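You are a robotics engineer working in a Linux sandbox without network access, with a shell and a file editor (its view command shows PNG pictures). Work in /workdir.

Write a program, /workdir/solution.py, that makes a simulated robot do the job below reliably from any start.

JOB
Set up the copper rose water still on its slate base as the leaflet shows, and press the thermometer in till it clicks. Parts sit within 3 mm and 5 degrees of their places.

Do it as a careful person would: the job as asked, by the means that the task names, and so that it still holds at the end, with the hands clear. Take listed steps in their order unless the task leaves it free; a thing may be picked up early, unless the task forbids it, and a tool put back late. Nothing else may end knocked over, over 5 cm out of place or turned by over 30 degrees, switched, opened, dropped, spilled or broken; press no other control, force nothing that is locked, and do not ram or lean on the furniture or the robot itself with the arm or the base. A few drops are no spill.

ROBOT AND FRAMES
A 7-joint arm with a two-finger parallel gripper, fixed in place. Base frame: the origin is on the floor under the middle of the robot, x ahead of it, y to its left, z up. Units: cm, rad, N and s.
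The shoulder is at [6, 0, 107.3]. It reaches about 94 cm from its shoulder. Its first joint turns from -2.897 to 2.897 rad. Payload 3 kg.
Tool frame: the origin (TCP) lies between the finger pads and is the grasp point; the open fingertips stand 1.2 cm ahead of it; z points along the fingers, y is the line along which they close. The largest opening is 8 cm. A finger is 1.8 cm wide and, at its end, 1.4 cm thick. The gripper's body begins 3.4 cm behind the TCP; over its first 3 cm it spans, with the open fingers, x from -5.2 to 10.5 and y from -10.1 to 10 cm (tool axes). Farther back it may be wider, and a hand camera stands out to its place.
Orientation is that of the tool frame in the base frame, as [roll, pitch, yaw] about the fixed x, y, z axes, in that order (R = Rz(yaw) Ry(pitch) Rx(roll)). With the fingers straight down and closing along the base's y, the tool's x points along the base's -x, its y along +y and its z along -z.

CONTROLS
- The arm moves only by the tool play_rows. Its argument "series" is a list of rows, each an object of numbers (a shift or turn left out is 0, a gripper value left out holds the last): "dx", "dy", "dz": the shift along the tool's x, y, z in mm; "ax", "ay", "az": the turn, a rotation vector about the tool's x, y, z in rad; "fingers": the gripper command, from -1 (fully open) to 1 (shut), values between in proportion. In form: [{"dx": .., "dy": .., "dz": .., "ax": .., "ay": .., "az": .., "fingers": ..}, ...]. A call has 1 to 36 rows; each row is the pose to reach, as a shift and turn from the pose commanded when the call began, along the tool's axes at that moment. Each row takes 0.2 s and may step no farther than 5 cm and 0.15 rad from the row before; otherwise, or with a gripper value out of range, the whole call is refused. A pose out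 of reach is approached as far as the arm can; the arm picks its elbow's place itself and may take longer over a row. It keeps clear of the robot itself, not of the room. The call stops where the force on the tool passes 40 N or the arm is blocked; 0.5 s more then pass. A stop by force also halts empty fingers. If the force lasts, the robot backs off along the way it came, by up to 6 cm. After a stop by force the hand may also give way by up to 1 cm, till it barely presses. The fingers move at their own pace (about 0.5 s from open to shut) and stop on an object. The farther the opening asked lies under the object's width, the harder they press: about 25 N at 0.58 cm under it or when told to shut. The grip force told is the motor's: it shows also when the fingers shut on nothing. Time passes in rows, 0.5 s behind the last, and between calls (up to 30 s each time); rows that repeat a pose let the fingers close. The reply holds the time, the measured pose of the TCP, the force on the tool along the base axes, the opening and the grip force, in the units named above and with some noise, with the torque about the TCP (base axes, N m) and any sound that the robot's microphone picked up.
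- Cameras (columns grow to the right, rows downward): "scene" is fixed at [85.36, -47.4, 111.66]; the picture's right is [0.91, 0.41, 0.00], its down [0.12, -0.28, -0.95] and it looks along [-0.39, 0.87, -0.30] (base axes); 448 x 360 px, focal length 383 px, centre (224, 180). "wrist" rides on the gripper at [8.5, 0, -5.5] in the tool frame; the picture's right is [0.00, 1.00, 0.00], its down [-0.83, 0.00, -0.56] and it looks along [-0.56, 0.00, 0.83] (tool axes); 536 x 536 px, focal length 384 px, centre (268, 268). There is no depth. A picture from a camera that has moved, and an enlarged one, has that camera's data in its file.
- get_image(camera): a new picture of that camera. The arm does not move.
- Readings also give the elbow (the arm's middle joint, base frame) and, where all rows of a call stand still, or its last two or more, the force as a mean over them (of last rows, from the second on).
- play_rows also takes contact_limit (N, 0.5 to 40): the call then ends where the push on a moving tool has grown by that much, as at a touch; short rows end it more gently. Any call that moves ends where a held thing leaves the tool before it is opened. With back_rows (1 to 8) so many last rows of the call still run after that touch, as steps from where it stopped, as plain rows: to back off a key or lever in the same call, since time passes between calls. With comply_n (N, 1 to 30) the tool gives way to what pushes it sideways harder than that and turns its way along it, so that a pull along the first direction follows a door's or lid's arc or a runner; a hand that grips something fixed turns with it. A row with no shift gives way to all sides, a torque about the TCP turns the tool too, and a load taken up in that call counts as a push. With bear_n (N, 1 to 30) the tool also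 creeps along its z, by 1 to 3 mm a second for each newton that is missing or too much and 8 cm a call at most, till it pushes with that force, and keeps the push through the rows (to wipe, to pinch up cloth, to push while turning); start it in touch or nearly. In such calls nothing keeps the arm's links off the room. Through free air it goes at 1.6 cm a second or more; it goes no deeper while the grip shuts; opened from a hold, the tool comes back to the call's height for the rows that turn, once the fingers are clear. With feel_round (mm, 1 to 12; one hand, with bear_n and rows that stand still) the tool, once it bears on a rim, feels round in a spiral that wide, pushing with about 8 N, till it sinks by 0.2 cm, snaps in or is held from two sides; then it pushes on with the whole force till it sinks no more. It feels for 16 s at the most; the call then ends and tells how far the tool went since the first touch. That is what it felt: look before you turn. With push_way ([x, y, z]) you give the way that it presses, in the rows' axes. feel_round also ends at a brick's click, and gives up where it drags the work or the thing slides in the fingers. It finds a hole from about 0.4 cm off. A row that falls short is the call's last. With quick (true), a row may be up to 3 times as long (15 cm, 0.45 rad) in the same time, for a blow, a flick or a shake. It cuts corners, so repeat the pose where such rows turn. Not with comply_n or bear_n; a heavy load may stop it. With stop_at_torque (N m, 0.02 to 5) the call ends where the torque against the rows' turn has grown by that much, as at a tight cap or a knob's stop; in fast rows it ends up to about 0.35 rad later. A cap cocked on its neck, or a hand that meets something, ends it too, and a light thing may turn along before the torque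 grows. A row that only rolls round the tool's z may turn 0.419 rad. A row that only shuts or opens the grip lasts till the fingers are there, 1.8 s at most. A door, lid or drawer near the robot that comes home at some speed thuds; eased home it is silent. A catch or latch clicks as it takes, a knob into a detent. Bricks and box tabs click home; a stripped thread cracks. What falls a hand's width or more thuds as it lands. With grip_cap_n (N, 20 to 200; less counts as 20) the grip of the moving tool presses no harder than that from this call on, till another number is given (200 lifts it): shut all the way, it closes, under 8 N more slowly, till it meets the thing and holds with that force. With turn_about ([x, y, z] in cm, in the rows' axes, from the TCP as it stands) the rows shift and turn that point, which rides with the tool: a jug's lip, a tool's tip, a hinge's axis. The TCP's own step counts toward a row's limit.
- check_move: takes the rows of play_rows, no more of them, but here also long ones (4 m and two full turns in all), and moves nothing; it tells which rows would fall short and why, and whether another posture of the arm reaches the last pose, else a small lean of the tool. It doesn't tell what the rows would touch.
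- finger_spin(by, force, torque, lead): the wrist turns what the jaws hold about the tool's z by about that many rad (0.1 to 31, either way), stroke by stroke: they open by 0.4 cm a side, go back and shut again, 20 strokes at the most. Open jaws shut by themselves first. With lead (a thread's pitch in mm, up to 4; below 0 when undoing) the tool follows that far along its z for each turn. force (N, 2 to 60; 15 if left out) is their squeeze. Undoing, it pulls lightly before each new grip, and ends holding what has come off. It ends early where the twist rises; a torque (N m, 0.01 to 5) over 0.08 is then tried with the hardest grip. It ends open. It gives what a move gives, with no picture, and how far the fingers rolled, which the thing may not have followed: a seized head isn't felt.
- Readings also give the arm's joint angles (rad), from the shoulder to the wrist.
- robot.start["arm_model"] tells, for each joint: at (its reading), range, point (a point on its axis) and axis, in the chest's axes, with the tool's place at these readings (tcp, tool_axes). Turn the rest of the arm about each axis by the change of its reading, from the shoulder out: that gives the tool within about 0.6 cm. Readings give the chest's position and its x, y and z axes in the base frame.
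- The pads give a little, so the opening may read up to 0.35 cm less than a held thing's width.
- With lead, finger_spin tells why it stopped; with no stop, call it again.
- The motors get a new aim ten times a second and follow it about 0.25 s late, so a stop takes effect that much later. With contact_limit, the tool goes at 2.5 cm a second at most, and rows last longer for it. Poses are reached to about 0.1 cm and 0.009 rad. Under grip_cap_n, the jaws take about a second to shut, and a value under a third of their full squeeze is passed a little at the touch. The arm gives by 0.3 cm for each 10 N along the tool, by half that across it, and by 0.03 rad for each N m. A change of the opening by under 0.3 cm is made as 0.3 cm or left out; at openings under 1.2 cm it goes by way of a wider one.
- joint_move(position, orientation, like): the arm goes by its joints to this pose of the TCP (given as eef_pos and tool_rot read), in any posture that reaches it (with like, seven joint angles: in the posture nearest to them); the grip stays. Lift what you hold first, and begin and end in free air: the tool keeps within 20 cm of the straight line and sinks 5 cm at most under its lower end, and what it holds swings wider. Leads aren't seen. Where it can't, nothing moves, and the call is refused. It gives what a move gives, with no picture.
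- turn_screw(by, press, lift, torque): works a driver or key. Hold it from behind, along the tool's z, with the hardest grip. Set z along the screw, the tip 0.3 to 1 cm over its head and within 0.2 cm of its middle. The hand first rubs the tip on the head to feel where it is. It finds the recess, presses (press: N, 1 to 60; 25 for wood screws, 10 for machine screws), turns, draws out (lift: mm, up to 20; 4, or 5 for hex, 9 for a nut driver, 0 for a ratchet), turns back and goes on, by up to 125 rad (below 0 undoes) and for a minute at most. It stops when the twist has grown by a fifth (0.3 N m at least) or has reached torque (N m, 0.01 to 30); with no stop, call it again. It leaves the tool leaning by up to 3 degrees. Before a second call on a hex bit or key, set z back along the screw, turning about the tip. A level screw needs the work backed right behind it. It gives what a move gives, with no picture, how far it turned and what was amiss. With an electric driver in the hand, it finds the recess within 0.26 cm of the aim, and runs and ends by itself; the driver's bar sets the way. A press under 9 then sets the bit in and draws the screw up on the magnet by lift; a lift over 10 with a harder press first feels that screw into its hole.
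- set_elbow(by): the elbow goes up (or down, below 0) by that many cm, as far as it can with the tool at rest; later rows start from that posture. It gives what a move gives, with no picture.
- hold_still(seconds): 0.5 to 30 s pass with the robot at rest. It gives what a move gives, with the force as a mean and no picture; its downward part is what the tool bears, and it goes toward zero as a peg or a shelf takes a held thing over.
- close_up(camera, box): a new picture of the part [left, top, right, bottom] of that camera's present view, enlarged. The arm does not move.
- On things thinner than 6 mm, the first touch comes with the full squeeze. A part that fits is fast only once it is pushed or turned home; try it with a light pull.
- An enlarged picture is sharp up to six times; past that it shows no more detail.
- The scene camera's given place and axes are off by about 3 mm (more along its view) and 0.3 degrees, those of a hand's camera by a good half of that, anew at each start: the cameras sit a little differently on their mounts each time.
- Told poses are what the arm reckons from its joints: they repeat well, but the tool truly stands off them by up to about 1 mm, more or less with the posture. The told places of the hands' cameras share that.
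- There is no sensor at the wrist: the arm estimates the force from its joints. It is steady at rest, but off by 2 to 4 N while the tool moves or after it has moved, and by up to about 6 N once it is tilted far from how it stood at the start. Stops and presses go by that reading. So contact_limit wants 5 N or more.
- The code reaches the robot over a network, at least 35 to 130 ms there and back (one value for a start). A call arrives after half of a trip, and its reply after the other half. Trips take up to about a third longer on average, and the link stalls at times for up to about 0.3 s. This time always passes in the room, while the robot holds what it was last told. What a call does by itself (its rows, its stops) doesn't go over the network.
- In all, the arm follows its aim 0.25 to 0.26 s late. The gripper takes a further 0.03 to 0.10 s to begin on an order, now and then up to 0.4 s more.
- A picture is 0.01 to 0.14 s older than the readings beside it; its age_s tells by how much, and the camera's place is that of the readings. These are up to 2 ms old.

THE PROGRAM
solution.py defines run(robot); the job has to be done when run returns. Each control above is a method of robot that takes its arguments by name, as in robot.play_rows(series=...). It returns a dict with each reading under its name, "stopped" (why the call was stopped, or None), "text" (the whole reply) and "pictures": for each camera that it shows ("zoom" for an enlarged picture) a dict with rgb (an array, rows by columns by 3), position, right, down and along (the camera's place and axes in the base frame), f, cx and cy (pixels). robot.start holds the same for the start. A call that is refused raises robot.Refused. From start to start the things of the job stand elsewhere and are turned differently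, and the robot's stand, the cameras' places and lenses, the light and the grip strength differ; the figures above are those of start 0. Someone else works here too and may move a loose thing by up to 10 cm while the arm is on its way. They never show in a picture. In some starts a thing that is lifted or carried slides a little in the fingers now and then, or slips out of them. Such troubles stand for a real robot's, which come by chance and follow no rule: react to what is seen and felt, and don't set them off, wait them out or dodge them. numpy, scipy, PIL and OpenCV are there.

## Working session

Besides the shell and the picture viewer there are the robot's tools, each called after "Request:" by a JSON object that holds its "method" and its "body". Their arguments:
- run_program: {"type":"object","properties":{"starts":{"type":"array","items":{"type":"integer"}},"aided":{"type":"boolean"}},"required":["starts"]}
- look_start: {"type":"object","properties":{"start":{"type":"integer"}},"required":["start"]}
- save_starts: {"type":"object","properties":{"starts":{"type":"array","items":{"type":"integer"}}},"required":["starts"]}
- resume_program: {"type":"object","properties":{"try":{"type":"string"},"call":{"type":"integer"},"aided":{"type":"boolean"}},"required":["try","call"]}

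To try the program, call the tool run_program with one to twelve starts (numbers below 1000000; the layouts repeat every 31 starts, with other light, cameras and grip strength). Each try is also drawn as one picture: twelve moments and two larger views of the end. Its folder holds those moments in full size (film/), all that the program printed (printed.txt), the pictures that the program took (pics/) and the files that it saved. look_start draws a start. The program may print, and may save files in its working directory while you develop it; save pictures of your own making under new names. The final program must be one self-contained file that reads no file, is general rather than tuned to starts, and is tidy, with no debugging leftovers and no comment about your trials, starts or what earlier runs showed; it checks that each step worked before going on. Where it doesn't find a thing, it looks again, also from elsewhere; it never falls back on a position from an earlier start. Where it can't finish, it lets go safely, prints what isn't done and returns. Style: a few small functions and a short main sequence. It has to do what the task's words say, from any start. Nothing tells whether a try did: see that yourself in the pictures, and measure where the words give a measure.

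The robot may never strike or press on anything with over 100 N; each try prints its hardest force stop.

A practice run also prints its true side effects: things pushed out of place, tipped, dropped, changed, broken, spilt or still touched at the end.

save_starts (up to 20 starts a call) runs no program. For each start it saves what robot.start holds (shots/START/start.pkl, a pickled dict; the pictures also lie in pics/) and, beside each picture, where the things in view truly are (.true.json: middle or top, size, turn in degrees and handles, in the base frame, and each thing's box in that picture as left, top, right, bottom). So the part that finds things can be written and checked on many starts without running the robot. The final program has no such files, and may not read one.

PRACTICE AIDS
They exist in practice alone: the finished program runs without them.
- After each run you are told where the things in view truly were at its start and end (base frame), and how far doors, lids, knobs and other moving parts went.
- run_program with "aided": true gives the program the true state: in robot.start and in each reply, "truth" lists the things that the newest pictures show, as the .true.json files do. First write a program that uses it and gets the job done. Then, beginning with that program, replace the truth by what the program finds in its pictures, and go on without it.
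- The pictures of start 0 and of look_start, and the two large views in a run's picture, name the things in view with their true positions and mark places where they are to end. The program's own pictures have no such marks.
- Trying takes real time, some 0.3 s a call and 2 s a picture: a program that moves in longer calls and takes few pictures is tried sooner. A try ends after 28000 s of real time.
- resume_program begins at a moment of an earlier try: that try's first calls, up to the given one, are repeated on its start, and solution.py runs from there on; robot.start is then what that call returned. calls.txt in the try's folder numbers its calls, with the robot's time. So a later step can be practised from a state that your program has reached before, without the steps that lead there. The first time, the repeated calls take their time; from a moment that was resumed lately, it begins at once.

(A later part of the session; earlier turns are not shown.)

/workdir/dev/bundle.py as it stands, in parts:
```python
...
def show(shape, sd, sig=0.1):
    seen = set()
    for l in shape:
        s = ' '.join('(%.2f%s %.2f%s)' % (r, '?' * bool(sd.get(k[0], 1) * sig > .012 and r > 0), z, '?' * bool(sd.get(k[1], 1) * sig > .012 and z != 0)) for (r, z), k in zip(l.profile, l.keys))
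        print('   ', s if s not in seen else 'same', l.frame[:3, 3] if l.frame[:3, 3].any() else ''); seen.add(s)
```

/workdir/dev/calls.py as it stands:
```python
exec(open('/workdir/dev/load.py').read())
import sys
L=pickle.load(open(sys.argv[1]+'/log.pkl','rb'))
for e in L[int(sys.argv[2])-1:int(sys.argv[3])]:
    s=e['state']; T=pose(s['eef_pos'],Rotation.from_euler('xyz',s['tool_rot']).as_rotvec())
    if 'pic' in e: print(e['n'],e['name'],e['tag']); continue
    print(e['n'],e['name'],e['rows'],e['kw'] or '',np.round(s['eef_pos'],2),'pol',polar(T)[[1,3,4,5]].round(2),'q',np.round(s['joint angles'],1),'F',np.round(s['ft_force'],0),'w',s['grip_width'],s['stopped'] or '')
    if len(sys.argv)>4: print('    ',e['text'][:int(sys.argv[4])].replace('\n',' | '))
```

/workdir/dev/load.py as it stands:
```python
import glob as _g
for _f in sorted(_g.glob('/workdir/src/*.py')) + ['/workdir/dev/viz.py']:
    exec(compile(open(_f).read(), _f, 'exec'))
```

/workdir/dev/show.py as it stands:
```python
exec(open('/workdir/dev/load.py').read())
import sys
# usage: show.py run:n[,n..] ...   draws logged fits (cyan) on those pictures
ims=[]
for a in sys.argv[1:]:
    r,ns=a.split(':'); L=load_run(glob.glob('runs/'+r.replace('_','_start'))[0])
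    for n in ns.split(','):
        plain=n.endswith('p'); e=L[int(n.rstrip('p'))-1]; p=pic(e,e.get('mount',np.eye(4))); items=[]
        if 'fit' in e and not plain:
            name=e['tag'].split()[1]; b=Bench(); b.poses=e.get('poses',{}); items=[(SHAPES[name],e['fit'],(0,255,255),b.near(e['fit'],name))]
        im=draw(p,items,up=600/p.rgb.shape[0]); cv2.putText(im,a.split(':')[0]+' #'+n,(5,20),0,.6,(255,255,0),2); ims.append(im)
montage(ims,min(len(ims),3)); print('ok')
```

Request:
{"method": "run_program", "body": {"starts": [9,13,4], "aided": true}}

```text
start 9: the program ran to its end; ended at 1337 s after 603 calls; force stops 0; side effects: none; picture: runs/014_start9/film.png
truly, at the start (base frame, cm): spirit burner middle [51.9, -7.3, 75.6], turned 145.0 degrees; wick holder middle [41.6, -22.5, 77.7], turned -135.0 degrees; stove ring middle [85.9, -35.4, 77.3], turned 119.0 degrees; copper boiler middle [73.4, -29.4, 77.8], turned 131.0 degrees; sieve plate middle [54.4, -16.5, 74.9], turned -52.0 degrees; copper column middle [65.4, -15.4, 77.1], turned -29.0 degrees; petal basket middle [67.9, 0.5, 76.8], turned 160.0 degrees; copper helmet middle [82.8, -4.6, 77.1], turned -128.0 degrees; rose water bottle middle [32.5, -37.5, 77.4], turned 112.0 degrees; steel funnel middle [33.3, -22.3, 76.0], turned 81.0 degrees; tripod middle [41.8, -62.3, 80.2], turned 174.0 degrees; cooler pot middle [29.9, -54.0, 77.9], turned 1.0 degrees; cooling coil middle [66.9, -42.0, 79.7], turned 22.0 degrees; cooler lid middle [12.0, -60.7, 75.1], turned 85.0 degrees; swan neck pipe middle [42.6, -29.9, 78.5], turned -135.0 degrees; dial thermometer middle [26.0, -33.1, 75.3], turned 99.0 degrees
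truly, at the end (base frame, cm): stove ring middle [55.4, -32.0, 79.1], turned -16.0 degrees; copper boiler middle [55.5, -32.1, 85.4], turned 117.0 degrees; copper column middle [55.4, -32.0, 91.3], turned -44.0 degrees; copper helmet middle [55.3, -32.0, 96.5], turned -159.0 degrees; rose water bottle middle [44.4, -43.0, 79.2], turned -143.0 degrees; steel funnel middle [44.4, -43.0, 83.1], turned 104.0 degrees; tripod middle [44.8, -43.3, 82.0], turned -135.0 degrees; cooler pot middle [44.4, -43.0, 91.1], turned 17.0 degrees; cooling coil middle [44.4, -43.1, 91.9], turned -10.0 degrees; cooler lid middle [44.5, -43.0, 95.5], turned 115.0 degrees; swan neck pipe middle [14.9, -49.9, 75.0], turned 124.0 degrees; dial thermometer middle [11.4, -52.2, 75.4], turned -46.0 degrees
petal basket: the lift was stopped: stopped in row 3: the held thing left the tool; the commanded pose is now the measured one
thermometer: it did not click
thermometer: there is no way to grip it
thermometer: there is no way to grip it
thermometer: there is no way to grip it
thermometer: there is no way to grip it
thermometer: there is no way to grip it
Stopped, as there is no way to grip it. Not fitted: thermometer
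calls 603 time 1623

start 13: the program ran to its end; ended at 730 s after 431 calls; force stops 0; side effects: none; picture: runs/014_start13/film.png
truly, at the start (base frame, cm): spirit burner middle [12.2, 69.7, 75.6], turned -165.0 degrees; wick holder middle [26.0, 38.1, 77.7], turned -45.0 degrees; stove ring middle [20.7, 59.3, 77.3], turned -33.0 degrees; copper boiler middle [29.3, 69.9, 77.8], turned -159.0 degrees; sieve plate middle [14.0, 49.8, 74.9], turned 38.0 degrees; copper column middle [21.9, 83.0, 77.1], turned 101.0 degrees; petal basket middle [1.2, 76.8, 76.8], turned -3.0 degrees; copper helmet middle [3.1, 63.7, 77.1], turned 6.0 degrees; rose water bottle middle [41.6, 27.6, 77.4], turned 124.0 degrees; steel funnel middle [20.9, 46.1, 76.0], turned 125.0 degrees; tripod middle [67.9, 41.1, 80.2], turned 77.0 degrees; cooler pot middle [56.9, 28.4, 77.9], turned 60.0 degrees; cooling coil middle [57.7, 14.4, 79.7], turned 102.0 degrees; cooler lid middle [74.3, 24.6, 75.1], turned 126.0 degrees; swan neck pipe middle [33.4, 39.1, 78.5], turned -45.0 degrees; dial thermometer middle [45.0, 18.5, 75.3], turned -11.0 degrees
truly, at the end (base frame, cm): spirit burner middle [35.5, 51.8, 77.4], turned -150.0 degrees; stove ring middle [35.6, 51.8, 79.1], turned -49.0 degrees; copper boiler middle [35.6, 51.8, 85.4], turned -174.0 degrees; copper column middle [35.6, 51.8, 91.3], turned -50.0 degrees; copper helmet middle [35.6, 51.7, 96.5], turned -25.0 degrees; rose water bottle middle [46.5, 40.9, 79.2], turned -172.0 degrees; steel funnel middle [46.6, 40.9, 83.1], turned -175.0 degrees; tripod middle [46.1, 41.0, 82.0], turned 75.0 degrees; cooler pot middle [46.4, 40.7, 91.1], turned 75.0 degrees; cooler lid middle [46.3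, 40.7, 95.5], turned 156.0 degrees; swan neck pipe middle [50.7, 19.3, 75.0], turned -175.0 degrees; dial thermometer middle [50.4, 23.4, 75.4], turned -137.0 degrees; slate base middle [40.9, 46.5, 75.5], turned -45.0 degrees
bottle: it is not where it was
cooler lid: the fingers met something
thermometer: it did not click
thermometer: it is not where it was
thermometer: it is not where it was
thermometer: it is not where it was
thermometer: it is not where it was
thermometer: it is not where it was
Stopped, as it is not where it was. Not fitted: thermometer
calls 431 time 595

start 4: the program ran to its end; ended at 528 s after 238 calls; force stops 0; side effects: none; picture: runs/014_start4/film.png
truly, at the start (base frame, cm): spirit burner middle [0.4, 61.4, 75.6], turned -120.0 degrees; wick holder middle [21.5, 40.3, 77.7], turned 0.0 degrees; stove ring middle [3.2, 49.8, 77.3], turned 105.0 degrees; copper boiler middle [0.7, 80.7, 77.8], turned -56.0 degrees; sieve plate middle [20.8, 33.0, 74.9], turned -142.0 degrees; copper column middle [-20.4, 53.1, 77.1], turned -54.0 degrees; petal basket middle [1.9, 36.1, 76.8], turned -26.0 degrees; copper helmet middle [-9.8, 45.4, 77.1], turned 24.0 degrees; rose water bottle middle [44.7, 34.6, 77.4], turned -67.0 degrees; steel funnel middle [27.0, 40.3, 77.5], turned 0.0 degrees; tripod middle [51.4, 61.8, 80.2], turned 126.0 degrees; cooler pot middle [46.3, 44.0, 77.9], turned -89.0 degrees; cooling coil middle [57.2, 36.0, 79.7], turned -20.0 degrees; cooler lid middle [65.9, 62.5, 75.1], turned 135.0 degrees; swan neck pipe middle [26.0, 46.3, 78.5], turned 0.0 degrees; dial thermometer middle [63.0, 42.9, 75.3], turned -21.0 degrees
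truly, at the end (base frame, cm): stove ring middle [18.5, 56.9, 79.1], turned 91.0 degrees; copper boiler middle [18.5, 56.9, 85.4], turned 154.0 degrees; sieve plate middle [18.5, 56.9, 88.3], turned -142.0 degrees; copper column middle [18.5, 56.9, 91.3], turned -99.0 degrees; petal basket middle [-0.6, 47.8, 76.5], turned -118.0 degrees; copper helmet middle [-9.8, 45.4, 77.1], turned 24.0 degrees; rose water bottle middle [44.7, 34.6, 77.4], turned -67.0 degrees; steel funnel middle [27.0, 40.3, 77.5], turned 0.0 degrees; tripod middle [51.4, 61.8, 80.2], turned 126.0 degrees; cooler pot middle [46.3, 44.0, 77.9], turned -89.0 degrees; cooling coil middle [57.2, 36.0, 79.7], turned -20.0 degrees; cooler lid middle [65.9, 62.5, 75.1], turned 135.0 degrees; swan neck pipe middle [26.0, 46.3, 78.5], turned 0.0 degrees; dial thermometer middle [63.0, 42.9, 75.3], turned -21.0 degrees; slate base middle [26.0, 56.8, 75.5], turned 0.0 degrees
spirit burner: the lift was stopped: stopped in row 4: the held thing left the tool; the commanded pose is now the measured one
petal basket: the arm was stopped on its way: stopped in row 7: the held thing left the tool; the commanded pose is now the measured one
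petal basket: there is no way to grip it
petal basket: there is no way to grip it
petal basket: there is no way to grip it
petal basket: there is no way to grip it
petal basket: there is no way to grip it
Stopped, as there is no way to grip it. Not fitted: petal basket, helmet, bottle, funnel, tripod, cooler pot, cooling coil, cooler lid, swan neck pipe, thermometer
calls 238 time 515
```

```bash
cd /workdir; cut -c1-330 runs/014_start9/note.txt | sed -n '/^column/,$p' | head -92
```

```text
column #121 t234/174 q3 -0.2
 cost 0.0 tilt 0
 see#125 0.69 d[-0.04  0.01 -0.01] e[-0.01 -0.02 -0.02] t0/0.1
 grip#131 w5.64 d[ 0.01 -0.04 -0.01][ 0.    0.   -0.01] e[-0.06 -0.05 -0.02] t1/0.5
 grip#133 w5.64 d[-0.01  0.01 -0.  ][-0.   -0.    0.01] e[-0.03 -0.02 -0.02] t0/0.2
 lower#136 h-0.05 F[-1. -4. -1.] 
 see#139 0.65 d[-0.05  0.03 -0.08] e[-0.05  0.   -0.03] t0/0.1
 true foot 88.2 seat 88.25 fit 88.17
basket #139 t261/192 q3 -0.2
 cost 1.5 tilt 0
 see#143 0.63 d[-0.01 -0.02  0.01] e[-0.02 -0.07 -0.01] t0/0.1
 TROUBLE#148 the lift was stopped: stopped in row 3: the held thing left the tool; the commanded pose is now the measured one
 grip#151 w0.00 d[-0. -0. -0.][-0.  0.  0.] e[-1.98 -1.51  4.97] t0/0.1
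 AGAIN basket (array([1.9, 2.2, 1. ]), 'e[ 0.02  0.   -0.01] t0/0.4') #158
 cost 1.5 tilt 0
 see#162 0.61 d[-0.04 -0.06 -0.01] e[-0.01 -0.04 -0.02] t0/0.1
 grip#168 w1.02 d[-0.02  0.08  0.  ][ 0.01 -0.    0.01] e[-0.06 -0.01 -0.02] t1/0.6
 grip#170 w1.02 d[ 0.03 -0.06  0.01][-0.    0.    0.01] e[-0.04 -0.05 -0.04] t0/0.1
 lower#173 h-0.04 F[ 2. -1. -0.] 
 see#176 0.70 d[-0.04  0.03 -0.05] e[-0.09 -0.   -0.01] t0/0.1
 true foot 89.6 seat 89.65 fit 89.60
helmet #176 t325/228 q3 -0.2
 cost 0.0 tilt 0
 see#180 0.73 d[ 0.02  0.02 -0.06] e[-0.03  0.03 -0.07] t0/0.5
 grip#186 w1.73 d[ 0.08 -0.03 -0.04][ 0.   -0.   -0.01] e[-0.04 -0.1  -0.07] t0/0.3
 grip#188 w1.73 d[-0.04  0.04 -0.01][ 0.   -0.    0.01] e[-0.07  0.05 -0.  ] t0/0.3
 lower#191 h-0.02 F[-0.  0.  0.] 
 see#194 0.70 d[ 0.    0.01 -0.13] e[-0.03 -0.03 -0.08] t0/0.5
 true foot 93.4 seat 93.45 fit 93.32
bottle #194 t354/248 q3 -0.2
 cost 0.2 tilt 0
 see#198 0.50 d[0.01 0.11 0.08] e[0.02 0.07 0.04] t0/0.2
 grip#204 w3.60 d[ 0.06  0.02 -0.01][ 0.   -0.01  0.01] e[-0.    0.14  0.08] t0/0.6
 grip#206 w3.60 d[0.   0.01 0.04][-0.    0.   -0.01] e[-0.16 -0.02  0.04] t1/0.4
 lower#208 h0.44 F[ 0. -1.  2.] stopped in row 10: the force on the tool changed by as much as was asked; the commanded pose now lies on the row's line, as far along as the tool got
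 see#211 0.53 d[-0.1  -0.    0.12] e[-0.12 -0.01  0.1 ] t0/0.2
 true foot 75.8 seat 75.80 fit 75.92
funnel #211 t383/268 q3 -0.1
 cost 0.0 tilt 0
 see#215 0.73 d[-0.04 -0.01  0.01] e[-0.02  0.02  0.04] t0/0.1
 grip#221 w4.11 d[0.01 0.04 0.02][ 0. -0.  0.] e[ 0.02  0.04 -0.  ] t0/0.3
 grip#223 w4.05 d[-0.04  0.   -0.02][-0.    0.01  0.  ] e[ 0.01 -0.06 -0.01] t1/0.5
 lower#226 h0.05 F[1. 0. 1.] 
 see#229 0.76 d[ 0.01 -0.06  0.04] e[-0.07 -0.06  0.04] t0/0.1
 true foot 81.1 seat 81.06 fit 81.10
tripod #229 t410/287 q3 -0.2
 cost 0.0 tilt 0
 see#234 0.68 d[-0.02 -0.   -0.04] e[-0.05 -0.04  0.06] t0/0.1
 grip#240 w0.37 d[ 0.01 -0.05  0.01][ 0.01  0.   -0.01] e[-0.03  0.03  0.06] t1/0.9
 grip#242 w0.37 d[-0.03 -0.   -0.04][0. 0. 0.] e[-0.   -0.04  0.08] t0/0.3
 lower#245 h0.07 F[ 2. -1.  4.] 
 see#248 0.64 d[0.02 0.04 0.06] e[-0.05  0.01  0.06] t0/0.0
 true foot 75.8 seat 75.80 fit 75.86
pot #248 t444/311 q3 -0.3
 cost 0.0 tilt 0
 see#253 0.55 d[-0.03  0.02 -0.02] e[-0.    0.02 -0.02] t0/0.3
 grip#259 w0.44 d[ 0.07 -0.03 -0.03][0.01 0.   0.01] e[ 0.01  0.02 -0.05] t0/0.7
 grip#261 w0.44 d[0.   0.02 0.01][-0.    0.    0.01] e[-0.06 -0.02 -0.04] t0/0.1
 lower#263 h0.12 F[ 1. -1.  3.] 
 see#266 0.53 d[-0.03 -0.    0.1 ] e[-0.03  0.01 -0.03] t0/0.2
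 true foot 87.2 seat 87.10 fit 87.20
coil #266 t473/332 q3 -0.1
 cost 0.1 tilt 0
 see#270 0.60 d[ 0.    0.1  -0.05] e[-0.   -0.03 -0.07] t0/0.2
 grip#276 w1.50 d[ 0.04 -0.    0.  ][-0.    0.01 -0.  ] e[ 0.   -0.02 -0.08] t0/0.5
 grip#278 w1.50 d[0.02 0.03 0.14][0.   0.   0.01] e[-0.02  0.02 -0.02] t0/0.1
 lower#281 h0.23 F[ 1. -3.  1.] stopped in row 12: the force on the tool changed by as much as was asked; the commanded pose now lies on the row's line, as far along as the tool got
 see#284 0.49 d[ 0.01 -0.1   0.32] e[-0.02  0.01  0.  ] t0/0.3
 true foot 86.2 seat 85.90 fit 86.22
lid #284 t507/361 q3 -0.1
 cost 0.0 tilt 0
 see#288 0.68 d[-0.03  0.06 -0.04] e[ 0.03  0.04 -0.04] t0/0.2
 grip#294 w2.41 d[-0.01 -0.01  0.  ][ 0.   -0.   -0.01] e[-0.02 -0.04 -0.09] t0/0.6
 grip#296 w2.41 d[ 0.04  0.04 -0.03][0.   0.   0.01] e[-0.01  0.    0.  ] t0/0.1
 lower#299 h0.01 F[ 2. -1.  2.] 
 see#302 0.68 d[0.04 0.01 0.  ] e[-0.07  0.01 -0.05] t0/0.2
 true foot 94.4 seat 94.35 fit 94.35
pipe #302 t538/391 q3 -0.1
 cost 0.0 tilt 0
 see#306 0.47 d[-0.06  0.04 -0.03] e[ 0.01  0.02 -0.11] t0/0.4
 grip#312 w1.50 d[ 0.01 -0.   -0.01][-0. -0. -0.] e[ 0.01 -0.01 -0.05] t0/0.2
 grip#314 w1.50 d[0.02 0.01 0.  ][ 0. -0. -0.] e[-0.07 -0.03 -0.07] t0/0.3
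 lower#316 h-0.01 F[0. 0. 2.] 
 see#319 0.49 d[-0.03  0.03 -0.02] e[-0.04  0.06 -0.  ] t0/0.3
 true foot 96.4 seat 96.39 fit 96.37
thermometer #319 t564/413 q3 -0.0
 cost 0.0 tilt 0
 see#323 0.70 d[-0.    0.06 -0.03] e[-0.    0.04  0.02] t0/0.6
 grip#329 w2.89 d[ 0.04  0.07 -0.1 ][ 0.01 -0.    0.01] e[-0.06 -0.    0.02] t0/0.8
 grip#331 w2.89 d[-0.08  0.03  0.12][-0.   -0.01 -0.01] e[ 0.02  0.02 -0.05] t1/0.8
 lower#333 h0.91 F[ 1. -0.  0.] stopped in row 8: the force on the tool changed by as much as was asked; the commanded pose now lies on the row's line, as far along as the tool got
 grip#335 w2.89 d[-0.   -0.01 -0.02][ 0.   -0.01 -0.01] e[-0.01 -0.07 -0.07] t0/0.2
```

```bash
cd /workdir && cut -c1-200 runs/014_start13/note.txt | sed -n '/^bottle/,/press/p' | grep -v cost; echo; grep -E "true foot" runs/014_start13/note.txt | head -8;  cut -c1-200 runs/014_start4/note.txt | grep -B3 -A2 -E "TROUBLE" | head -24
```

```text
bottle #176 t318/226 q3 -0.0
 see#180 0.06 d[-0.32  0.09  0.05] e[0.52 5.68 0.02] t0/0.7
 TROUBLE#180 it is not where it was
 AGAIN bottle (array([-0.9, -5.8,  0. ]), 'e[-0.02 -0.1  -0.03] t0/0.8') #186
 see#190 0.53 d[-0.03  0.07  0.  ] e[-0.07 -0.06 -0.03] t0/0.4
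 grip#196 w3.61 d[ 0.    0.05 -0.01][ 0.   -0.   -0.01] e[-0.08 -0.04 -0.05] t0/0.2
 grip#198 w3.61 d[0.03 0.02 0.04][-0.  0.  0.] e[-0.06 -0.03 -0.06] t0/0.2
 lower#200 h-0.02 F[ 1. -0.  0.] 
 see#203 0.55 d[ 0.03 -0.03  0.12] e[ 0.01 -0.06  0.09] t0/0.0
 true foot 75.8 seat 75.80 fit 75.91
funnel #203 t362/254 q3 -0.1
 see#207 0.71 d[-0.02  0.06 -0.06] e[-0.    0.05 -0.02] t0/0.2
 grip#213 w4.14 d[ 0.01  0.08 -0.  ][ 0.02 -0.    0.01] e[ 0.02  0.07 -0.1 ] t1/1.0
 grip#215 w4.14 d[-0.    0.   -0.05][-0.    0.   -0.01] e[-0.08 -0.04 -0.03] t0/0.1
 lower#218 h0.03 F[ 1. -2.  2.] 
 see#221 0.72 d[0.05 0.02 0.01] e[-0.07 -0.01  0.01] t0/0.1
 true foot 81.1 seat 81.06 fit 81.07
tripod #221 t392/278 q3 -0.2
 see#225 0.71 d[-0.01  0.04  0.01] e[-0.07  0.02  0.03] t0/0.1
 grip#231 w0.40 d[-0.03  0.08 -0.06][0.   0.   0.03] e[-0.01  0.09  0.1 ] t0/0.4
 grip#233 w0.40 d[ 0.01 -0.    0.07][ 0.  0. -0.] e[-0.05  0.08 -0.03] t0/0.4
 lower#236 h0.01 F[ 1.  1. -1.] 
 see#239 0.59 d[0.02 0.01 0.01] e[-0.07  0.1   0.01] t0/0.1
 true foot 75.8 seat 75.80 fit 75.81
pot #239 t427/302 q3 -0.3
 see#244 0.55 d[ 0.04  0.02 -0.05] e[-0.04  0.01 -0.07] t0/0.3
 grip#250 w0.38 d[-0.06  0.12 -0.05][ 0.   -0.   -0.02] e[ 0.03  0.04 -0.03] t0/0.7
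 grip#252 w0.38 d[0.09 0.   0.02][-0.    0.    0.01] e[-0.05 -0.   -0.09] t0/0.4
 lower#254 h0.04 F[1. 0. 3.] 
 see#257 0.54 d[-0.03 -0.02  0.05] e[-0.05  0.06 -0.08] t0/0.3
 true foot 87.2 seat 87.10 fit 87.14
coil #257 t456/323 q3 0.1
 see#261 0.52 d[-0.01 -0.05 -0.08] e[-0.01  0.05 -0.09] t0/0.5
 grip#267 w1.51 d[-0.11  0.04  0.03][ 0.   -0.01 -0.01] e[ 0.12  0.05 -0.17] t0/0.2
 grip#269 w1.51 d[-0.13 -0.03  0.11][ 0.01 -0.   -0.02] e[ 0.22  0.28 -0.26] t0/0.7
 lower#272 h0.08 F[1. 1. 2.] 
 see#275 0.48 d[-0.15 -0.09  0.25] e[ 0.01  0.05 -0.06] t0/0.3
 true foot 86.2 seat 85.90 fit 86.15
lid #275 t490/359 q3 0.2
 see#279 0.66 d[ 0.04  0.04 -0.08] e[-0.05  0.06 -0.1 ] t0/0.4
 TROUBLE#281 the fingers met something
 AGAIN lid (array([ 0., -0., -0.]), 'e[-0.03 -0.06 -0.13] t0/0.3') #287
 see#291 0.67 d[-0.    0.04  0.03] e[-0.03 -0.01 -0.1 ] t0/0.4
 grip#297 w2.46 d[-0.01  0.08  0.  ][-0. -0. -0.] e[-0.02  0.04 -0.14] t0/0.4
 grip#299 w2.46 d[ 0.02  0.   -0.01][ 0. -0.  0.] e[-0.03 -0.   -0.1 ] t0/0.3
 lower#301 h2.48 F[-0.  1.  0.] stopped in row 5: the force on the tool changed by as much as was asked; the commanded pose now lies on the row's line, as far along as the tool got
 grip#303 w2.46 d[-0.05 -0.04 -0.02][ 0.    0.05 -0.01] e[ 0.03  0.06 -0.04] t3/2.6
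 lower#305 h2.32 F[0. 0. 1.] stopped in row 5: the force on the tool changed by as much as was asked; the commanded pose now lies on the row's line, as far along as the tool got
 grip#307 w2.44 d[ 0.02 -0.02  0.01][-0.    0.    0.01] e[ 0.04 -0.   -0.08] t0/0.5
 lower#309 h2.56 F[ 2. -1.  0.] stopped in row 5: the force on the tool changed by as much as was asked; the commanded pose now lies on the row's line, as far along as the tool got
 grip#311 w2.44 d[ 0.01  0.05 -0.  ][ 0.    0.   -0.01] e[-0.08  0.09 -0.1 ] t0/0.1
 lower#314 h-0.02 F[1. 0. 1.] 
 see#317 0.59 d[-0.11 -0.04 -0.06] e[-0.03  0.02 -0.11] t0/0.2
 true foot 94.4 seat 94.35 fit 94.29
pipe #317 t555/419 q3 0.2
 see#321 0.45 d[-0.02  0.03 -0.06] e[-0.    0.04 -0.14] t0/0.5
 grip#327 w1.51 d[0.   0.07 0.03][ 0. -0.  0.] e[-0.07  0.02 -0.15] t0/0.2
 grip#329 w1.51 d[ 0.    0.03 -0.01][0.01 0.   0.  ] e[-0.02  0.02 -0.11] t0/0.2
 lower#331 h-0.04 F[ 1. -1. -0.] 
 see#334 0.47 d[-0.02 -0.01 -0.09] e[-0.07 -0.01 -0.07] t0/0.3
 true foot 96.4 seat 96.39 fit 96.30
thermometer #334 t582/441 q3 0.3
 see#338 0.69 d[ 0.01  0.01 -0.03] e[ 0.01 -0.03  0.01] t0/0.7
 grip#344 w2.92 d[-0.12  0.05 -0.  ][-0.01 -0.01 -0.  ] e[ 0.05  0.01 -0.1 ] t0/0.5
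 grip#346 w2.92 d[0.02 0.   0.04][-0.    0.01  0.01] e[-0.04  0.06 -0.06] t1/0.4
 lower#348 h0.92 F[1. 1. 2.] stopped in row 7: the force on the tool changed by as much as was asked; the commanded pose now lies on the row's line, as far along as the tool got
 grip#350 w2.92 d[-0.01 -0.03  0.  ][ 0. -0. -0.] e[-0.    0.09 -0.1 ] t0/0.3
 lower#352 h0.51 F[1. 1. 0.] stopped in row 10: the force on the tool changed by as much as was asked; the commanded pose now lies on the row's line, as far along as the tool got
 press clock: 612.2 | eef_pos: [40.87, 46.26, 105.76] | tool_rot: [-3.131, -0.015, -1.836] | ft_force: [1.4, 1.3, 0.2] | mean force: [1.41, 1.36, 0.27] | ft_torque: [0.04, 0.07, -0.05] | grip_width: 2

 true foot 75.8 seat 75.80 fit 75.75
 true foot 78.4 seat 78.45 fit 78.18
 true foot 75.8 seat 75.80 fit 75.76
 true foot 81.6 seat 81.67 fit 81.64
 true foot 87.4 seat 87.44 fit 87.33
 true foot 88.2 seat 88.25 fit 88.14
 true foot 89.6 seat 89.65 fit 89.57
 true foot 93.4 seat 93.45 fit 93.29
burner #34 t61/68 q3 0.5
 cost 0.8 tilt 0
 see#39 0.67 d[ 0.05 -0.   -0.07] e[-0.06 -0.05 -0.08] t0/0.2
 TROUBLE#44 the lift was stopped: stopped in row 4: the held thing left the tool; the commanded pose is now the measured one
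 grip#48 w0.00 d[0. 0. 0.][-0.  0.  0.] e[-7.74  1.29  4.93] t0/0.1
 AGAIN burner (array([ 7.7, -1.3,  0.9]), 'e[-0.05 -0.05 -0.  ] t0/0.2') #55
--
 cost 1.5 tilt 0
 see#168 0.66 d[-0.03 -0.07  0.02] e[-0.03 -0.06 -0.01] t0/0.1
 grip#174 w1.03 d[0.   0.1  0.02][ 0.   -0.    0.01] e[-0.01 -0.06  0.01] t0/0.1
 TROUBLE#175 the arm was stopped on its way: stopped in row 7: the held thing left the tool; the commanded pose is now the measured one
 AGAIN basket (array([15.1, -7.4,  2.5]), 'e[24.2  -5.14 -0.06] t90/91.0') #181
 AGAIN basket (array([ 4.9,  6.2, -0. ]), 'e[29.22 -4.52 -0.05] t90/90.1') #187
 cost inf tilt -1
 cost inf tilt -1
 TROUBLE#187 there is no way to grip it
 AGAIN basket (array([-26.7,   0.4,   0. ]), 'e[-0.01 -0.03 -0.05] t90/90.4') #209
 cost inf tilt -1
 cost inf tilt -1
 TROUBLE#211 there is no way to grip it
 AGAIN basket (array([-0.3,  1.1,  1.5]), 'e[ 4.12  0.6  -0.38] t90/130.6') #217
 cost inf tilt -1
 cost inf tilt -1
 TROUBLE#219 there is no way to grip it
```

```bash
cd /workdir && python3 dev/calls.py runs/014_start9 332 345 | cut -c1-260; python3 - <<'E'
import pickle
for r,a,b in (('9',333,342),('13',348,358)):
    L=pickle.load(open(f'/workdir/runs/014_start{r}/log.pkl','rb'))
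    for e in L[a-1:b]:
        if 'pic' in e: print(e['n'],[ (x['name'][:6],x['foot_top_z'],x['tilt']) for x in e['truth'] if x['name'] in ('dial thermometer','swan neck pipe')]); continue
        print(e['n'],e['kw'],e['state']['eef_pos'],e['state']['ft_force'],[t for t in e['text'].split('\n') if t.split(':')[0] not in ('clock','eef_pos','tool_rot','ft_force','ft_torque','grip_force','joint angles','elbow','chest position','chest axes','mean force') and not t.startswith('joints allow')])
E
```

```text
332 play_rows 6 {'contact_limit': 6} [ 49.75 -37.55 106.72] pol [57.65  0.18 -0.01  0.01] q [-0.6  0.1 -0.1  2.   0.   1.1 -0.2] F [ 1. -0. -1.] w 2.89 
333 play_rows 11 {'contact_limit': 6} [ 49.81 -37.57 106.2 ] pol [57.71  0.18 -0.01  0.01] q [-0.6  0.1 -0.1  2.   0.   1.1 -0.2] F [ 1. -0.  0.] w 2.89 stopped in row 8: the force on the tool changed by as much as was asked; the commanded pose now lies on the
334 play_rows 3  [ 49.72 -37.45 107.28] pol [57.57  0.18 -0.01  0.02] q [-0.6  0.1 -0.1  1.9  0.   1.1 -0.2] F [2. 0. 0.] w 2.89 
335 close_up grip thermometer
336 play_rows 3 {'contact_limit': 6} [ 49.73 -37.44 106.63] pol [57.57  0.17 -0.01  0.02] q [-0.6  0.1 -0.1  2.   0.   1.1 -0.2] F [ 1. -1.  2.] w 2.89 
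337 play_rows 11 {'contact_limit': 6} [ 49.79 -37.44 106.2 ] pol [57.61  0.17 -0.01  0.02] q [-0.6  0.1 -0.1  2.   0.   1.1 -0.2] F [ 0. -2.  2.] w 2.89 stopped in row 7: the force on the tool changed by as much as was asked; the commanded pose now lies on the
338 play_rows 3  [ 49.74 -37.49 107.3 ] pol [57.61  0.17 -0.01  0.02] q [-0.6  0.1 -0.1  1.9  0.   1.1 -0.2] F [ 1. -1. -2.] w 2.89 
339 close_up grip thermometer
340 play_rows 3 {'contact_limit': 6} [ 49.88 -37.52 106.62] pol [57.73  0.15 -0.01  0.02] q [-0.6  0.1 -0.1  2.   0.   1.1 -0.2] F [ 2. -2.  1.] w 2.89 
341 play_rows 11 {'contact_limit': 6} [ 49.89 -37.55 105.79] pol [57.76  0.15 -0.01  0.02] q [-0.6  0.1 -0.1  2.   0.   1.1 -0.2] F [ 2. -0.  1.] w 2.89 stopped in row 10: the force on the tool changed by as much as was asked; the commanded pose now lies on th
342 play_rows 1 {'grip_cap_n': 70} [ 49.89 -37.55 105.79] pol [57.76  0.15 -0.01  0.02] q [-0.6  0.1 -0.1  2.   0.   1.1 -0.2] F [ 2. -0.  1.] w 2.89 
343 play_rows 8 {'bear_n': 10, 'push_way': [-0.014999437506328255, -0.012590904169724134, 0.9998082246144423]} [ 49.92 -37.58 105.77] pol [57.8   0.15 -0.01  0.01] q [-0.6  0.1 -0.1  2.   0.   1.1 -0.2] F [ 1.  0. 10.] w 2.89 
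344 play_rows 8 {'bear_n': 17, 'push_way': [-0.0119997120020734, -0.01259141414303378, 0.9998487201580777]} [ 49.88 -37.58 105.62] pol [57.77  0.15 -0.01  0.01] q [-0.6  0.1 -0.1  2.   0.   1.1 -0.2] F [ 1. -0. 17.] w 2.89 
345 play_rows 8 {'bear_n': 24, 'push_way': [-0.008999878500492433, -0.010592026509121291, 0.9999034009150116]} [ 49.94 -37.6  105.08] pol [57.83  0.15 -0.01  0.  ] q [-0.6  0.1 -0.1  2.   0.   1.1 -0.2] F [-2. -1. 22.] w 2.89 
333 {'contact_limit': 6} [49.81, -37.57, 106.2] [0.9, -0.1, 0.5] ['grip_width: 2.89', "stopped in row 8: the force on the tool changed by as much as was asked; the commanded pose now lies on the row's line, as far along as the tool got"]
334 {} [49.72, -37.45, 107.28] [2.0, 0.2, 0.3] ['grip_width: 2.89']
335 [('swan n', [96.4, 104.1], 0), ('dial t', [105.0, 107.7], 0)]
336 {'contact_limit': 6} [49.73, -37.44, 106.63] [1.0, -1.1, 1.9] ['grip_width: 2.89']
337 {'contact_limit': 6} [49.79, -37.44, 106.2] [0.3, -2.2, 2.3] ['grip_width: 2.89', "stopped in row 7: the force on the tool changed by as much as was asked; the commanded pose now lies on the row's line, as far along as the tool got"]
338 {} [49.74, -37.49, 107.3] [1.2, -1.2, -2.3] ['grip_width: 2.89']
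339 [('swan n', [96.4, 104.1], 0), ('dial t', [105.0, 107.8], 0)]
340 {'contact_limit': 6} [49.88, -37.52, 106.62] [1.6, -1.7, 0.7] ['grip_width: 2.89']
341 {'contact_limit': 6} [49.89, -37.55, 105.79] [1.5, -0.5, 1.2] ['grip_width: 2.89', "stopped in row 10: the force on the tool changed by as much as was asked; the commanded pose now lies on the row's line, as far along as the tool got"]
342 {'grip_cap_n': 70} [49.89, -37.55, 105.79] [1.7, -0.4, 0.9] ['grip_width: 2.89']
348 {'contact_limit': 6} [40.91, 46.24, 106.17] [1.1, 0.8, 2.0] ['grip_width: 2.92', "stopped in row 7: the force on the tool changed by as much as was asked; the commanded pose now lies on the row's line, as far along as the tool got"]
349 {} [40.9, 46.25, 107.24] [1.6, 1.4, -1.5] ['grip_width: 2.92']
350 [('swan n', [96.4, 104.1], 0), ('dial t', [105.0, 107.7], 0)]
351 {'contact_limit': 6} [40.91, 46.25, 106.58] [2.3, 1.2, 0.7] ['grip_width: 2.92']
352 {'contact_limit': 6} [40.86, 46.26, 105.76] [1.3, 1.3, 0.5] ['grip_width: 2.92', "stopped in row 10: the force on the tool changed by as much as was asked; the commanded pose now lies on the row's line, as far along as the tool got"]
353 {'grip_cap_n': 70} [40.87, 46.26, 105.76] [1.4, 1.3, 0.2] ['grip_width: 2.88']
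354 {'bear_n': 10, 'push_way': [-0.014999437506328366, 0.010591263871772729, 0.9998314067902108]} [40.91, 46.27, 105.7] [0.9, 1.7, 10.1] ['grip_width: 2.88']
355 {'bear_n': 17, 'push_way': [-0.009999833334166281, 0.01259169116845823, 0.9998707179664816]} [40.91, 46.27, 105.2] [1.6, -0.3, 11.0] ['grip_width: 2.88', 'heard: snap']
356 {'bear_n': 24, 'push_way': [-0.007999914666939553, 0.012591917827134405, 0.9998887162933466]} [40.95, 46.29, 105.18] [1.5, -1.7, 22.9] ['grip_width: 2.88']
357 {'bear_n': 30, 'push_way': [-0.004999979166692709, 0.015591826855098728, 0.9998659385855954]} [40.96, 46.32, 105.14] [0.9, -2.7, 29.9] ['grip_width: 2.88']
358 {} [40.9, 46.25, 106.46] [-0.1, -0.7, -2.5] ['grip_width: 2.88']
```

View /workdir/runs/014_start13/film.png

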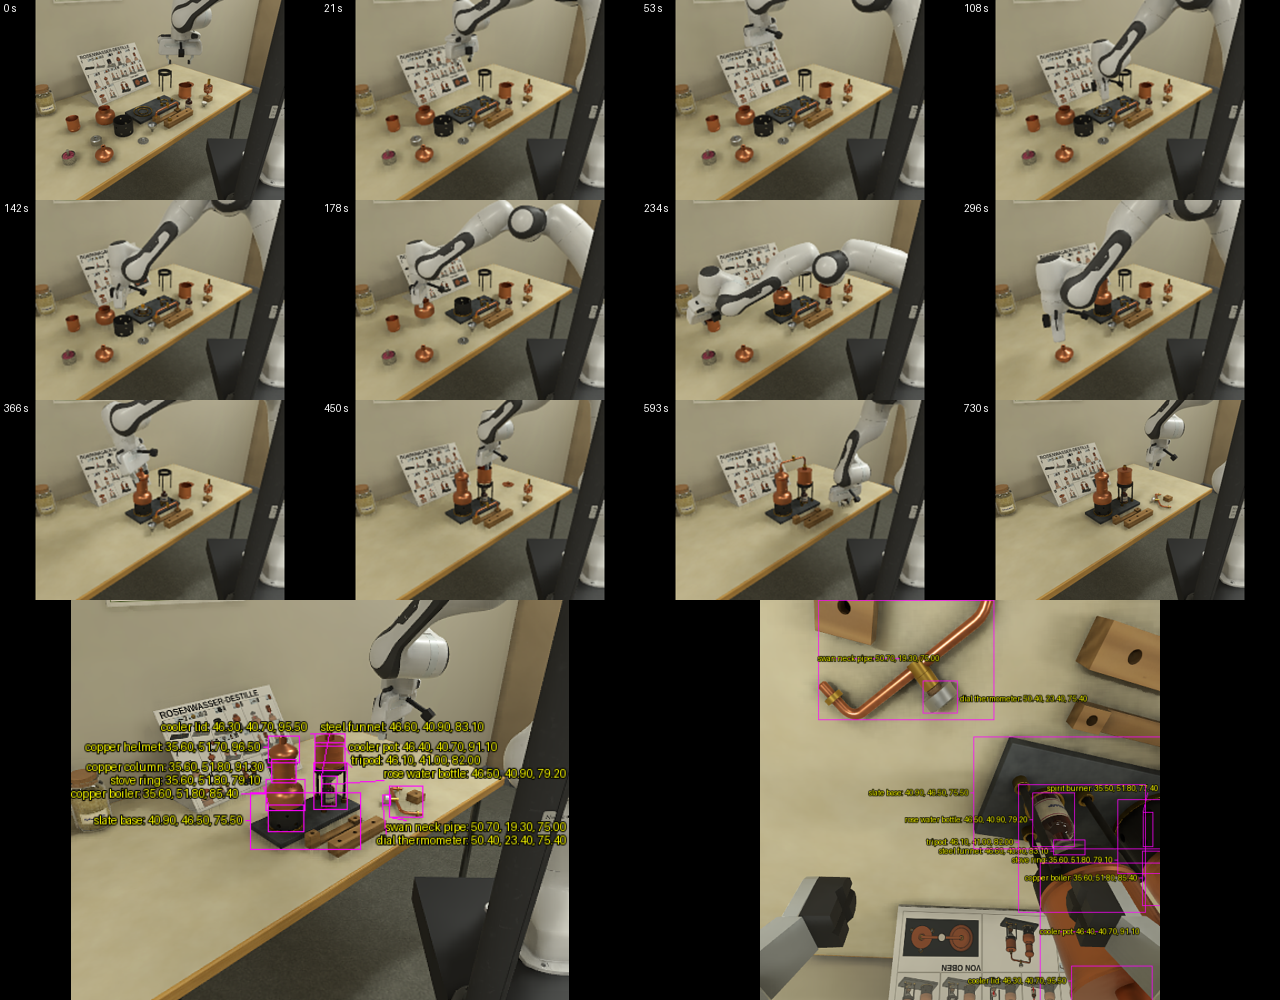

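```bash
cd /workdir
python3 dev/calls.py runs/014_start13 279 281 | cut -c1-200; grep -A6 "^wick" runs/014_start13/note.txt | cut -c1-100; python3 dev/show.py 014_9:198,206,211 014_13:261,269,275
```

```text
279 close_up see lid
280 play_rows 4  [74.29 24.65 78.58] pol [72.6   0.18  0.    0.01] q [ 0.4  0.9 -0.   1.4  0.   0.8 -0.2] F [1. 0. 0.] w 3.76 
281 play_rows 6 {'contact_limit': 6} [74.23 24.64 76.07] pol [72.54  0.18  0.    0.01] q [ 0.4  1.  -0.   1.4  0.   0.8 -0.2] F [0. 1. 1.] w 3.76 stopped in row 6: the force on the tool changed by as 
wick #48 t108/87 q3 0.3
 cost 1.8 tilt 0
 see#52 0.47 d[-0.02  0.12 -0.01] e[-0.02  0.   -0.11] t0/0.6
 grip#58 w1.99 d[-0.12  0.09  0.12][0.01 0.04 0.03] e[ 0.06  0.15 -0.15] t0/2.2
 grip#60 w1.99 d[-0.01 -0.06 -0.04][ 0.01 -0.01 -0.  ] e[ 0.02  0.09 -0.16] t2/1.0
 lower#62 h-0.05 F[ 1.  0. -1.] 
 see#65 0.50 d[-0.09  0.05 -0.27] e[-0.03  0.08 -0.32] t0/1.7
ok
```

View /workdir/pics/m.png

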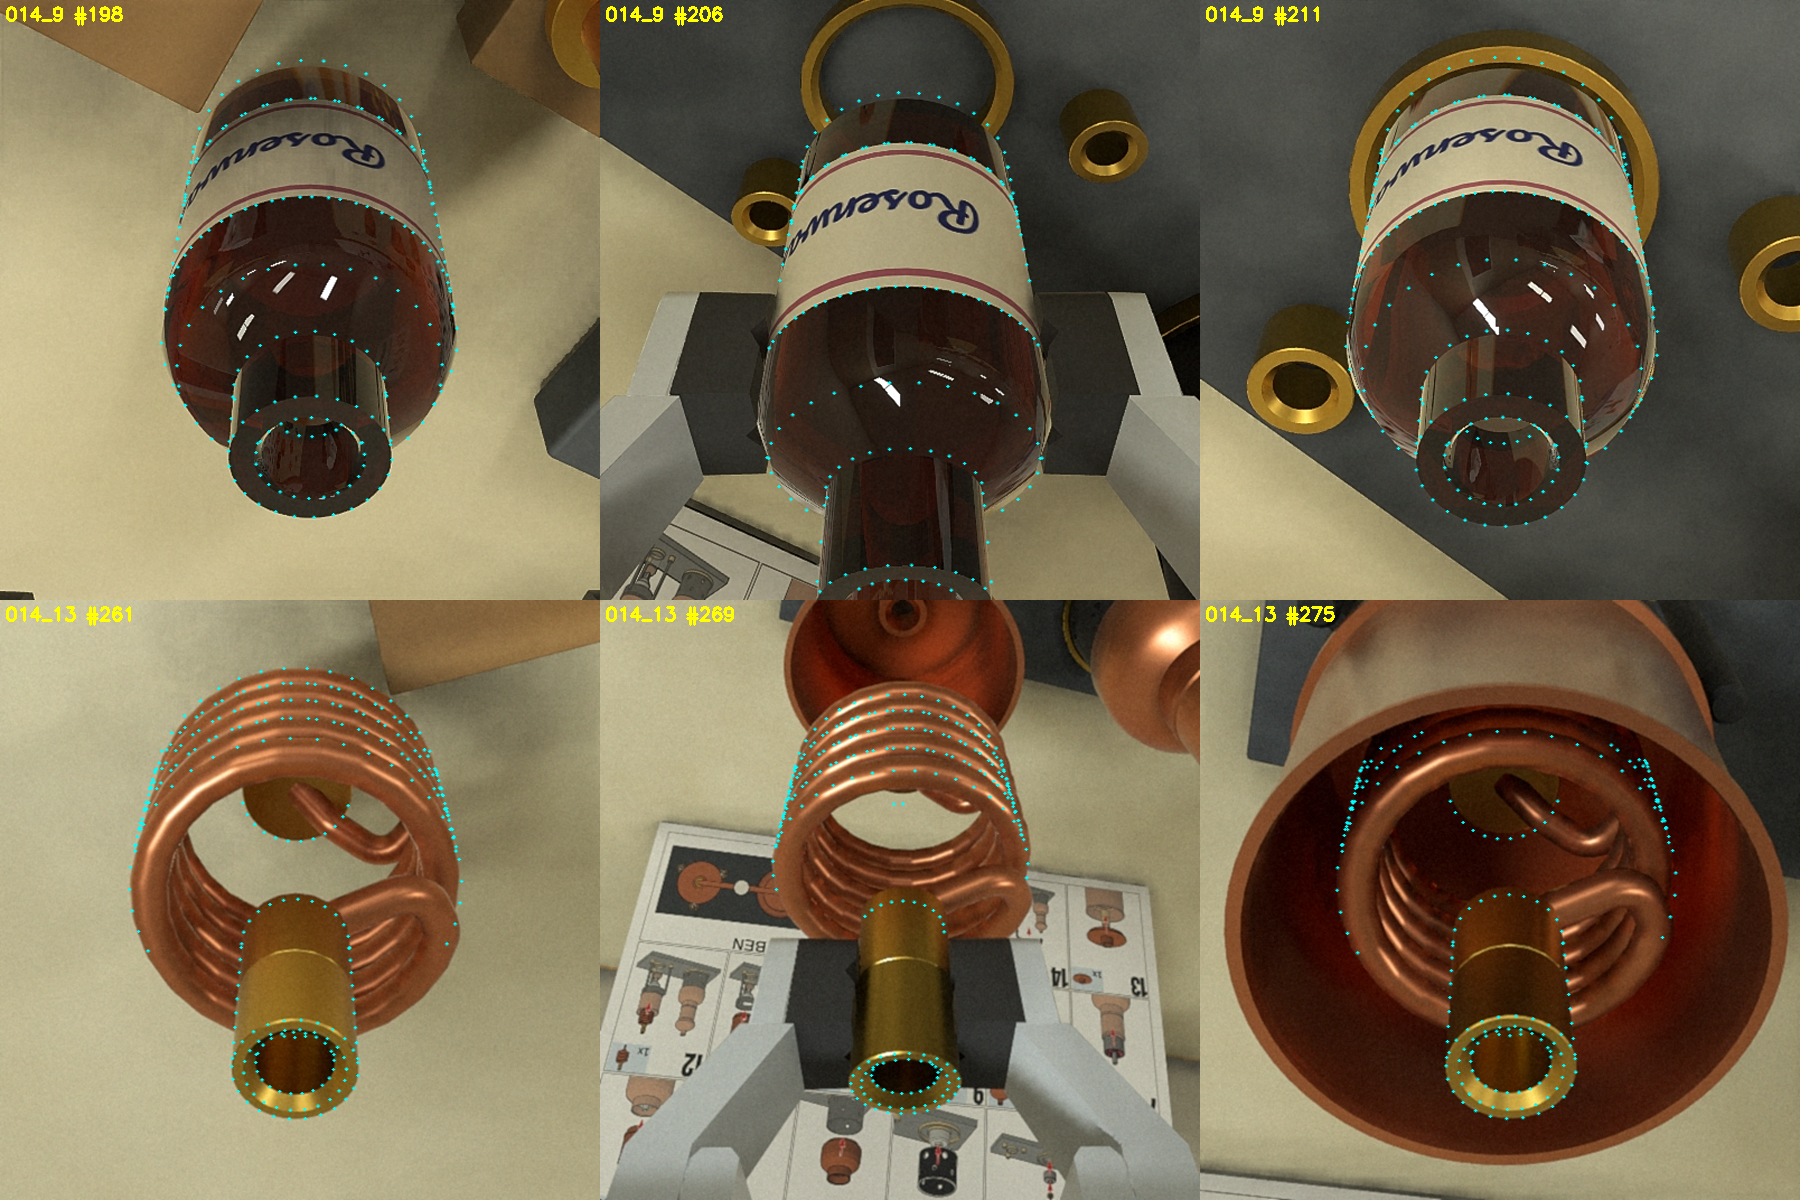

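```bash
cd /workdir && python3 dev/show.py 014_13:52,60,65,321,329,346
```

```text
ok
```

```bash
cd /workdir && cat dev/ref.py; sed -n 1,200p dev/bundle.py | head -70
```

```text
import sys
src=open('/workdir/dev/rz.py').read().split("if __name__")[0]; exec(src)
names=sys.argv[1:] or list(SHAPES)
tiles=[]
for n in names:
    t=time.time()
    views=get_views(n); sv=side_views(n)
    shape=[B(l,0) for l in SHAPES[n]]
    if n=='tripod':
        for l in shape[1:]: l.keys=B(SHAPES[n][1],1).keys; l.fkeys={('f','R'):unit(l.frame[:3,3])}
    if n=='pipe':
        shape=[B(l,i) for i,l in enumerate(SHAPES[n])]
        shape[0].fkeys={('f','L'):np.array([-1.,0,0])}; shape[1].fkeys={('f','L'):np.array([1.,0,0])}; shape[2].fkeys={('f','H'):np.array([0,0,1.])}
    sd=bundle(shape,views+sv,dict(mounts),False,reaches=(5,4,3,3,2,2))
    print(n,len(views),len(sv),'rms',np.round([v.get('rms',0) for v in views+sv],2),'%.1fs'%(time.time()-t)); show(shape,sd)
    for v in [views[0],views[-2]]+sv[:1]:
        p,F=v['pic'],v['obj']['frame']
        tiles.append(draw(p,[(shape,F)],size=(470,470)))
    if not sv: tiles.append(tiles[-1]*0)
pickle.dump(tiles,open('/tmp/tiles.pkl','wb'))
montage(tiles[:12],3); print('ok')
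exec(open('/workdir/dev/load.py').read())
def param_rows(shape, points, change_local):
    """Jacobian wrt tied profile values; returns dict key->column"""
    cols = {}
    best = np.full(len(points), 1e9); info = [None] * len(points)
    for bi, b in enumerate(shape):
        if not b.drawn: continue
        q = apply(inv(b.frame), points); rz = np.c_[np.hypot(q[:, 0], q[:, 1]), q[:, 2]]
        for k in range(len(b.profile) - 1):
            a, d = b.profile[k], b.profile[k + 1] - b.profile[k]
            s = np.clip((rz - a) @ d / (d @ d), 0, 1); e = np.linalg.norm(a + s[:, None] * d - rz, axis=1)
            for i in np.flatnonzero(e < best - 1e-9): best[i] = e[i]; info[i] = (bi, k, s[i], q[i])
    for i, (bi, k, s, q) in enumerate(info):
        b = shape[bi]; g = change_local[i] @ b.frame[:3, :3]; gr = g[:2] @ unit(q[:2])
        for kk, w in ((k, 1 - s), (k + 1, s)):
            if w < 1e-6: continue
            for key, v in zip(b.keys[kk], (gr, g[2])):
                if key: cols.setdefault(key, np.zeros(len(points)))[i] += w * v
        for key, d in b.fkeys.items(): cols.setdefault(key, np.zeros(len(points)))[i] += change_local[i] @ d
    return cols
class B:
    def __init__(s, l, group=0):
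        s.profile, s.frame, s.drawn = l.profile.copy(), l.frame.copy(), l.drawn
        s.keys = [(('r', group, round(r, 3)) if r > 0 else None, ('z', group, round(z, 3)) if z != 0 else None) for r, z in l.profile]; s.fkeys = {}
def bundle(shape, views, mounts, free_mount, reaches=(6,5,4,3,3,2,2), sig=0.1, verbose=True):
    """views: list of dict(pic, run, obj) ; obj = dict(frame, spread, others)"""
    objs = list({id(v['obj']): v['obj'] for v in views}.values()); total = {}
    for reach in reaches:
        blocks = []
        for v in views:
            p, o = v['pic'], v['obj']; p.camera = p.told @ mounts.get(v['run'], np.eye(4))
            P, N = outline(p, shape, o['frame'], o.get('others', ()))
            if not len(P): continue
            way, w, ch = misfit(p, o['frame'], P, N, reach); X = apply(o['frame'], P)
            cols = {k: c * sig for k, c in param_rows(shape, P, ch @ o['frame'][:3, :3]).items()}
            for j, c in enumerate((leverage(o['frame'], X, ch) * o['spread']).T): cols[('o', id(o), j)] = c
            if free_mount:
                for j, c in enumerate((-leverage(p.camera, X, ch) * MS).T): cols[('m', v['run'], j)] = c
            for j in range(3): cols[('v', id(v), j)] = ch[:, j] * v.get('play', 0.02)
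            blocks.append((cols, way, w)); v['rms'] = np.sqrt((w * way ** 2).sum() / w.sum()); v['w'] = w.mean()
        keys = list({k: 0 for c, _, _ in blocks for k in c}); ix = {k: i for i, k in enumerate(keys)}
        A = np.eye(len(keys)); b = -np.array([total.get(k, 0) if k[0] != 'v' else 0 for k in keys], float)
        for cols, way, w in blocks:
            I = [ix[k] for k in cols]; J = np.array(list(cols.values())).T
            A[np.ix_(I, I)] += 0.5 * (J.T * w) @ J; b[I] += 0.5 * (J.T * w) @ way
        x = dict(zip(keys, np.linalg.solve(A, b))); sd = dict(zip(keys, np.sqrt(np.diag(inv(A)))))
        for k in x: total[k] = total.get(k, 0) + x[k]
        for o in objs: o['frame'] = nudged(o['frame'], np.array([x.get(('o', id(o), j), 0) for j in range(6)]) * o['spread'])
        if free_mount:
            for r in mounts: mounts[r] = nudged(mounts[r], np.array([x.get(('m', r, j), 0) for j in range(6)]) * MS)
        for l in shape:
            for k, ks in enumerate(l.keys):
                for j in (0, 1): l.profile[k, j] += sig * x.get(ks[j], 0)
            for key, d in l.fkeys.items(): l.frame[:3, 3] += sig * x.get(key, 0) * np.array(d)
        for v in views:
            v['off'] = np.array([x.get(('v', id(v), j), 0) for j in range(3)]) * v.get('play', 0.02)
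            v['pic'].told = pose(-v['off']) @ v['pic'].told; v['tot'] = v.get('tot', 0) + v['off']
            for j in range(3): total[('v', id(v), j)] = 0
    return sd
MS = np.array([.2, .2, .2, .004, .004, .004])
def show(shape, sd, sig=0.1):
    seen = set()
    for l in shape:
        s = ' '.join('(%.2f%s %.2f%s)' % (r, '?' * bool(sd.get(k[0], 1) * sig > .012 and r > 0), z, '?' * bool(sd.get(k[1], 1) * sig > .012 and z != 0)) for (r, z), k in zip(l.profile, l.keys))
        print('   ', s if s not in seen else 'same', l.frame[:3, 3] if l.frame[:3, 3].any() else ''); seen.add(s)
```

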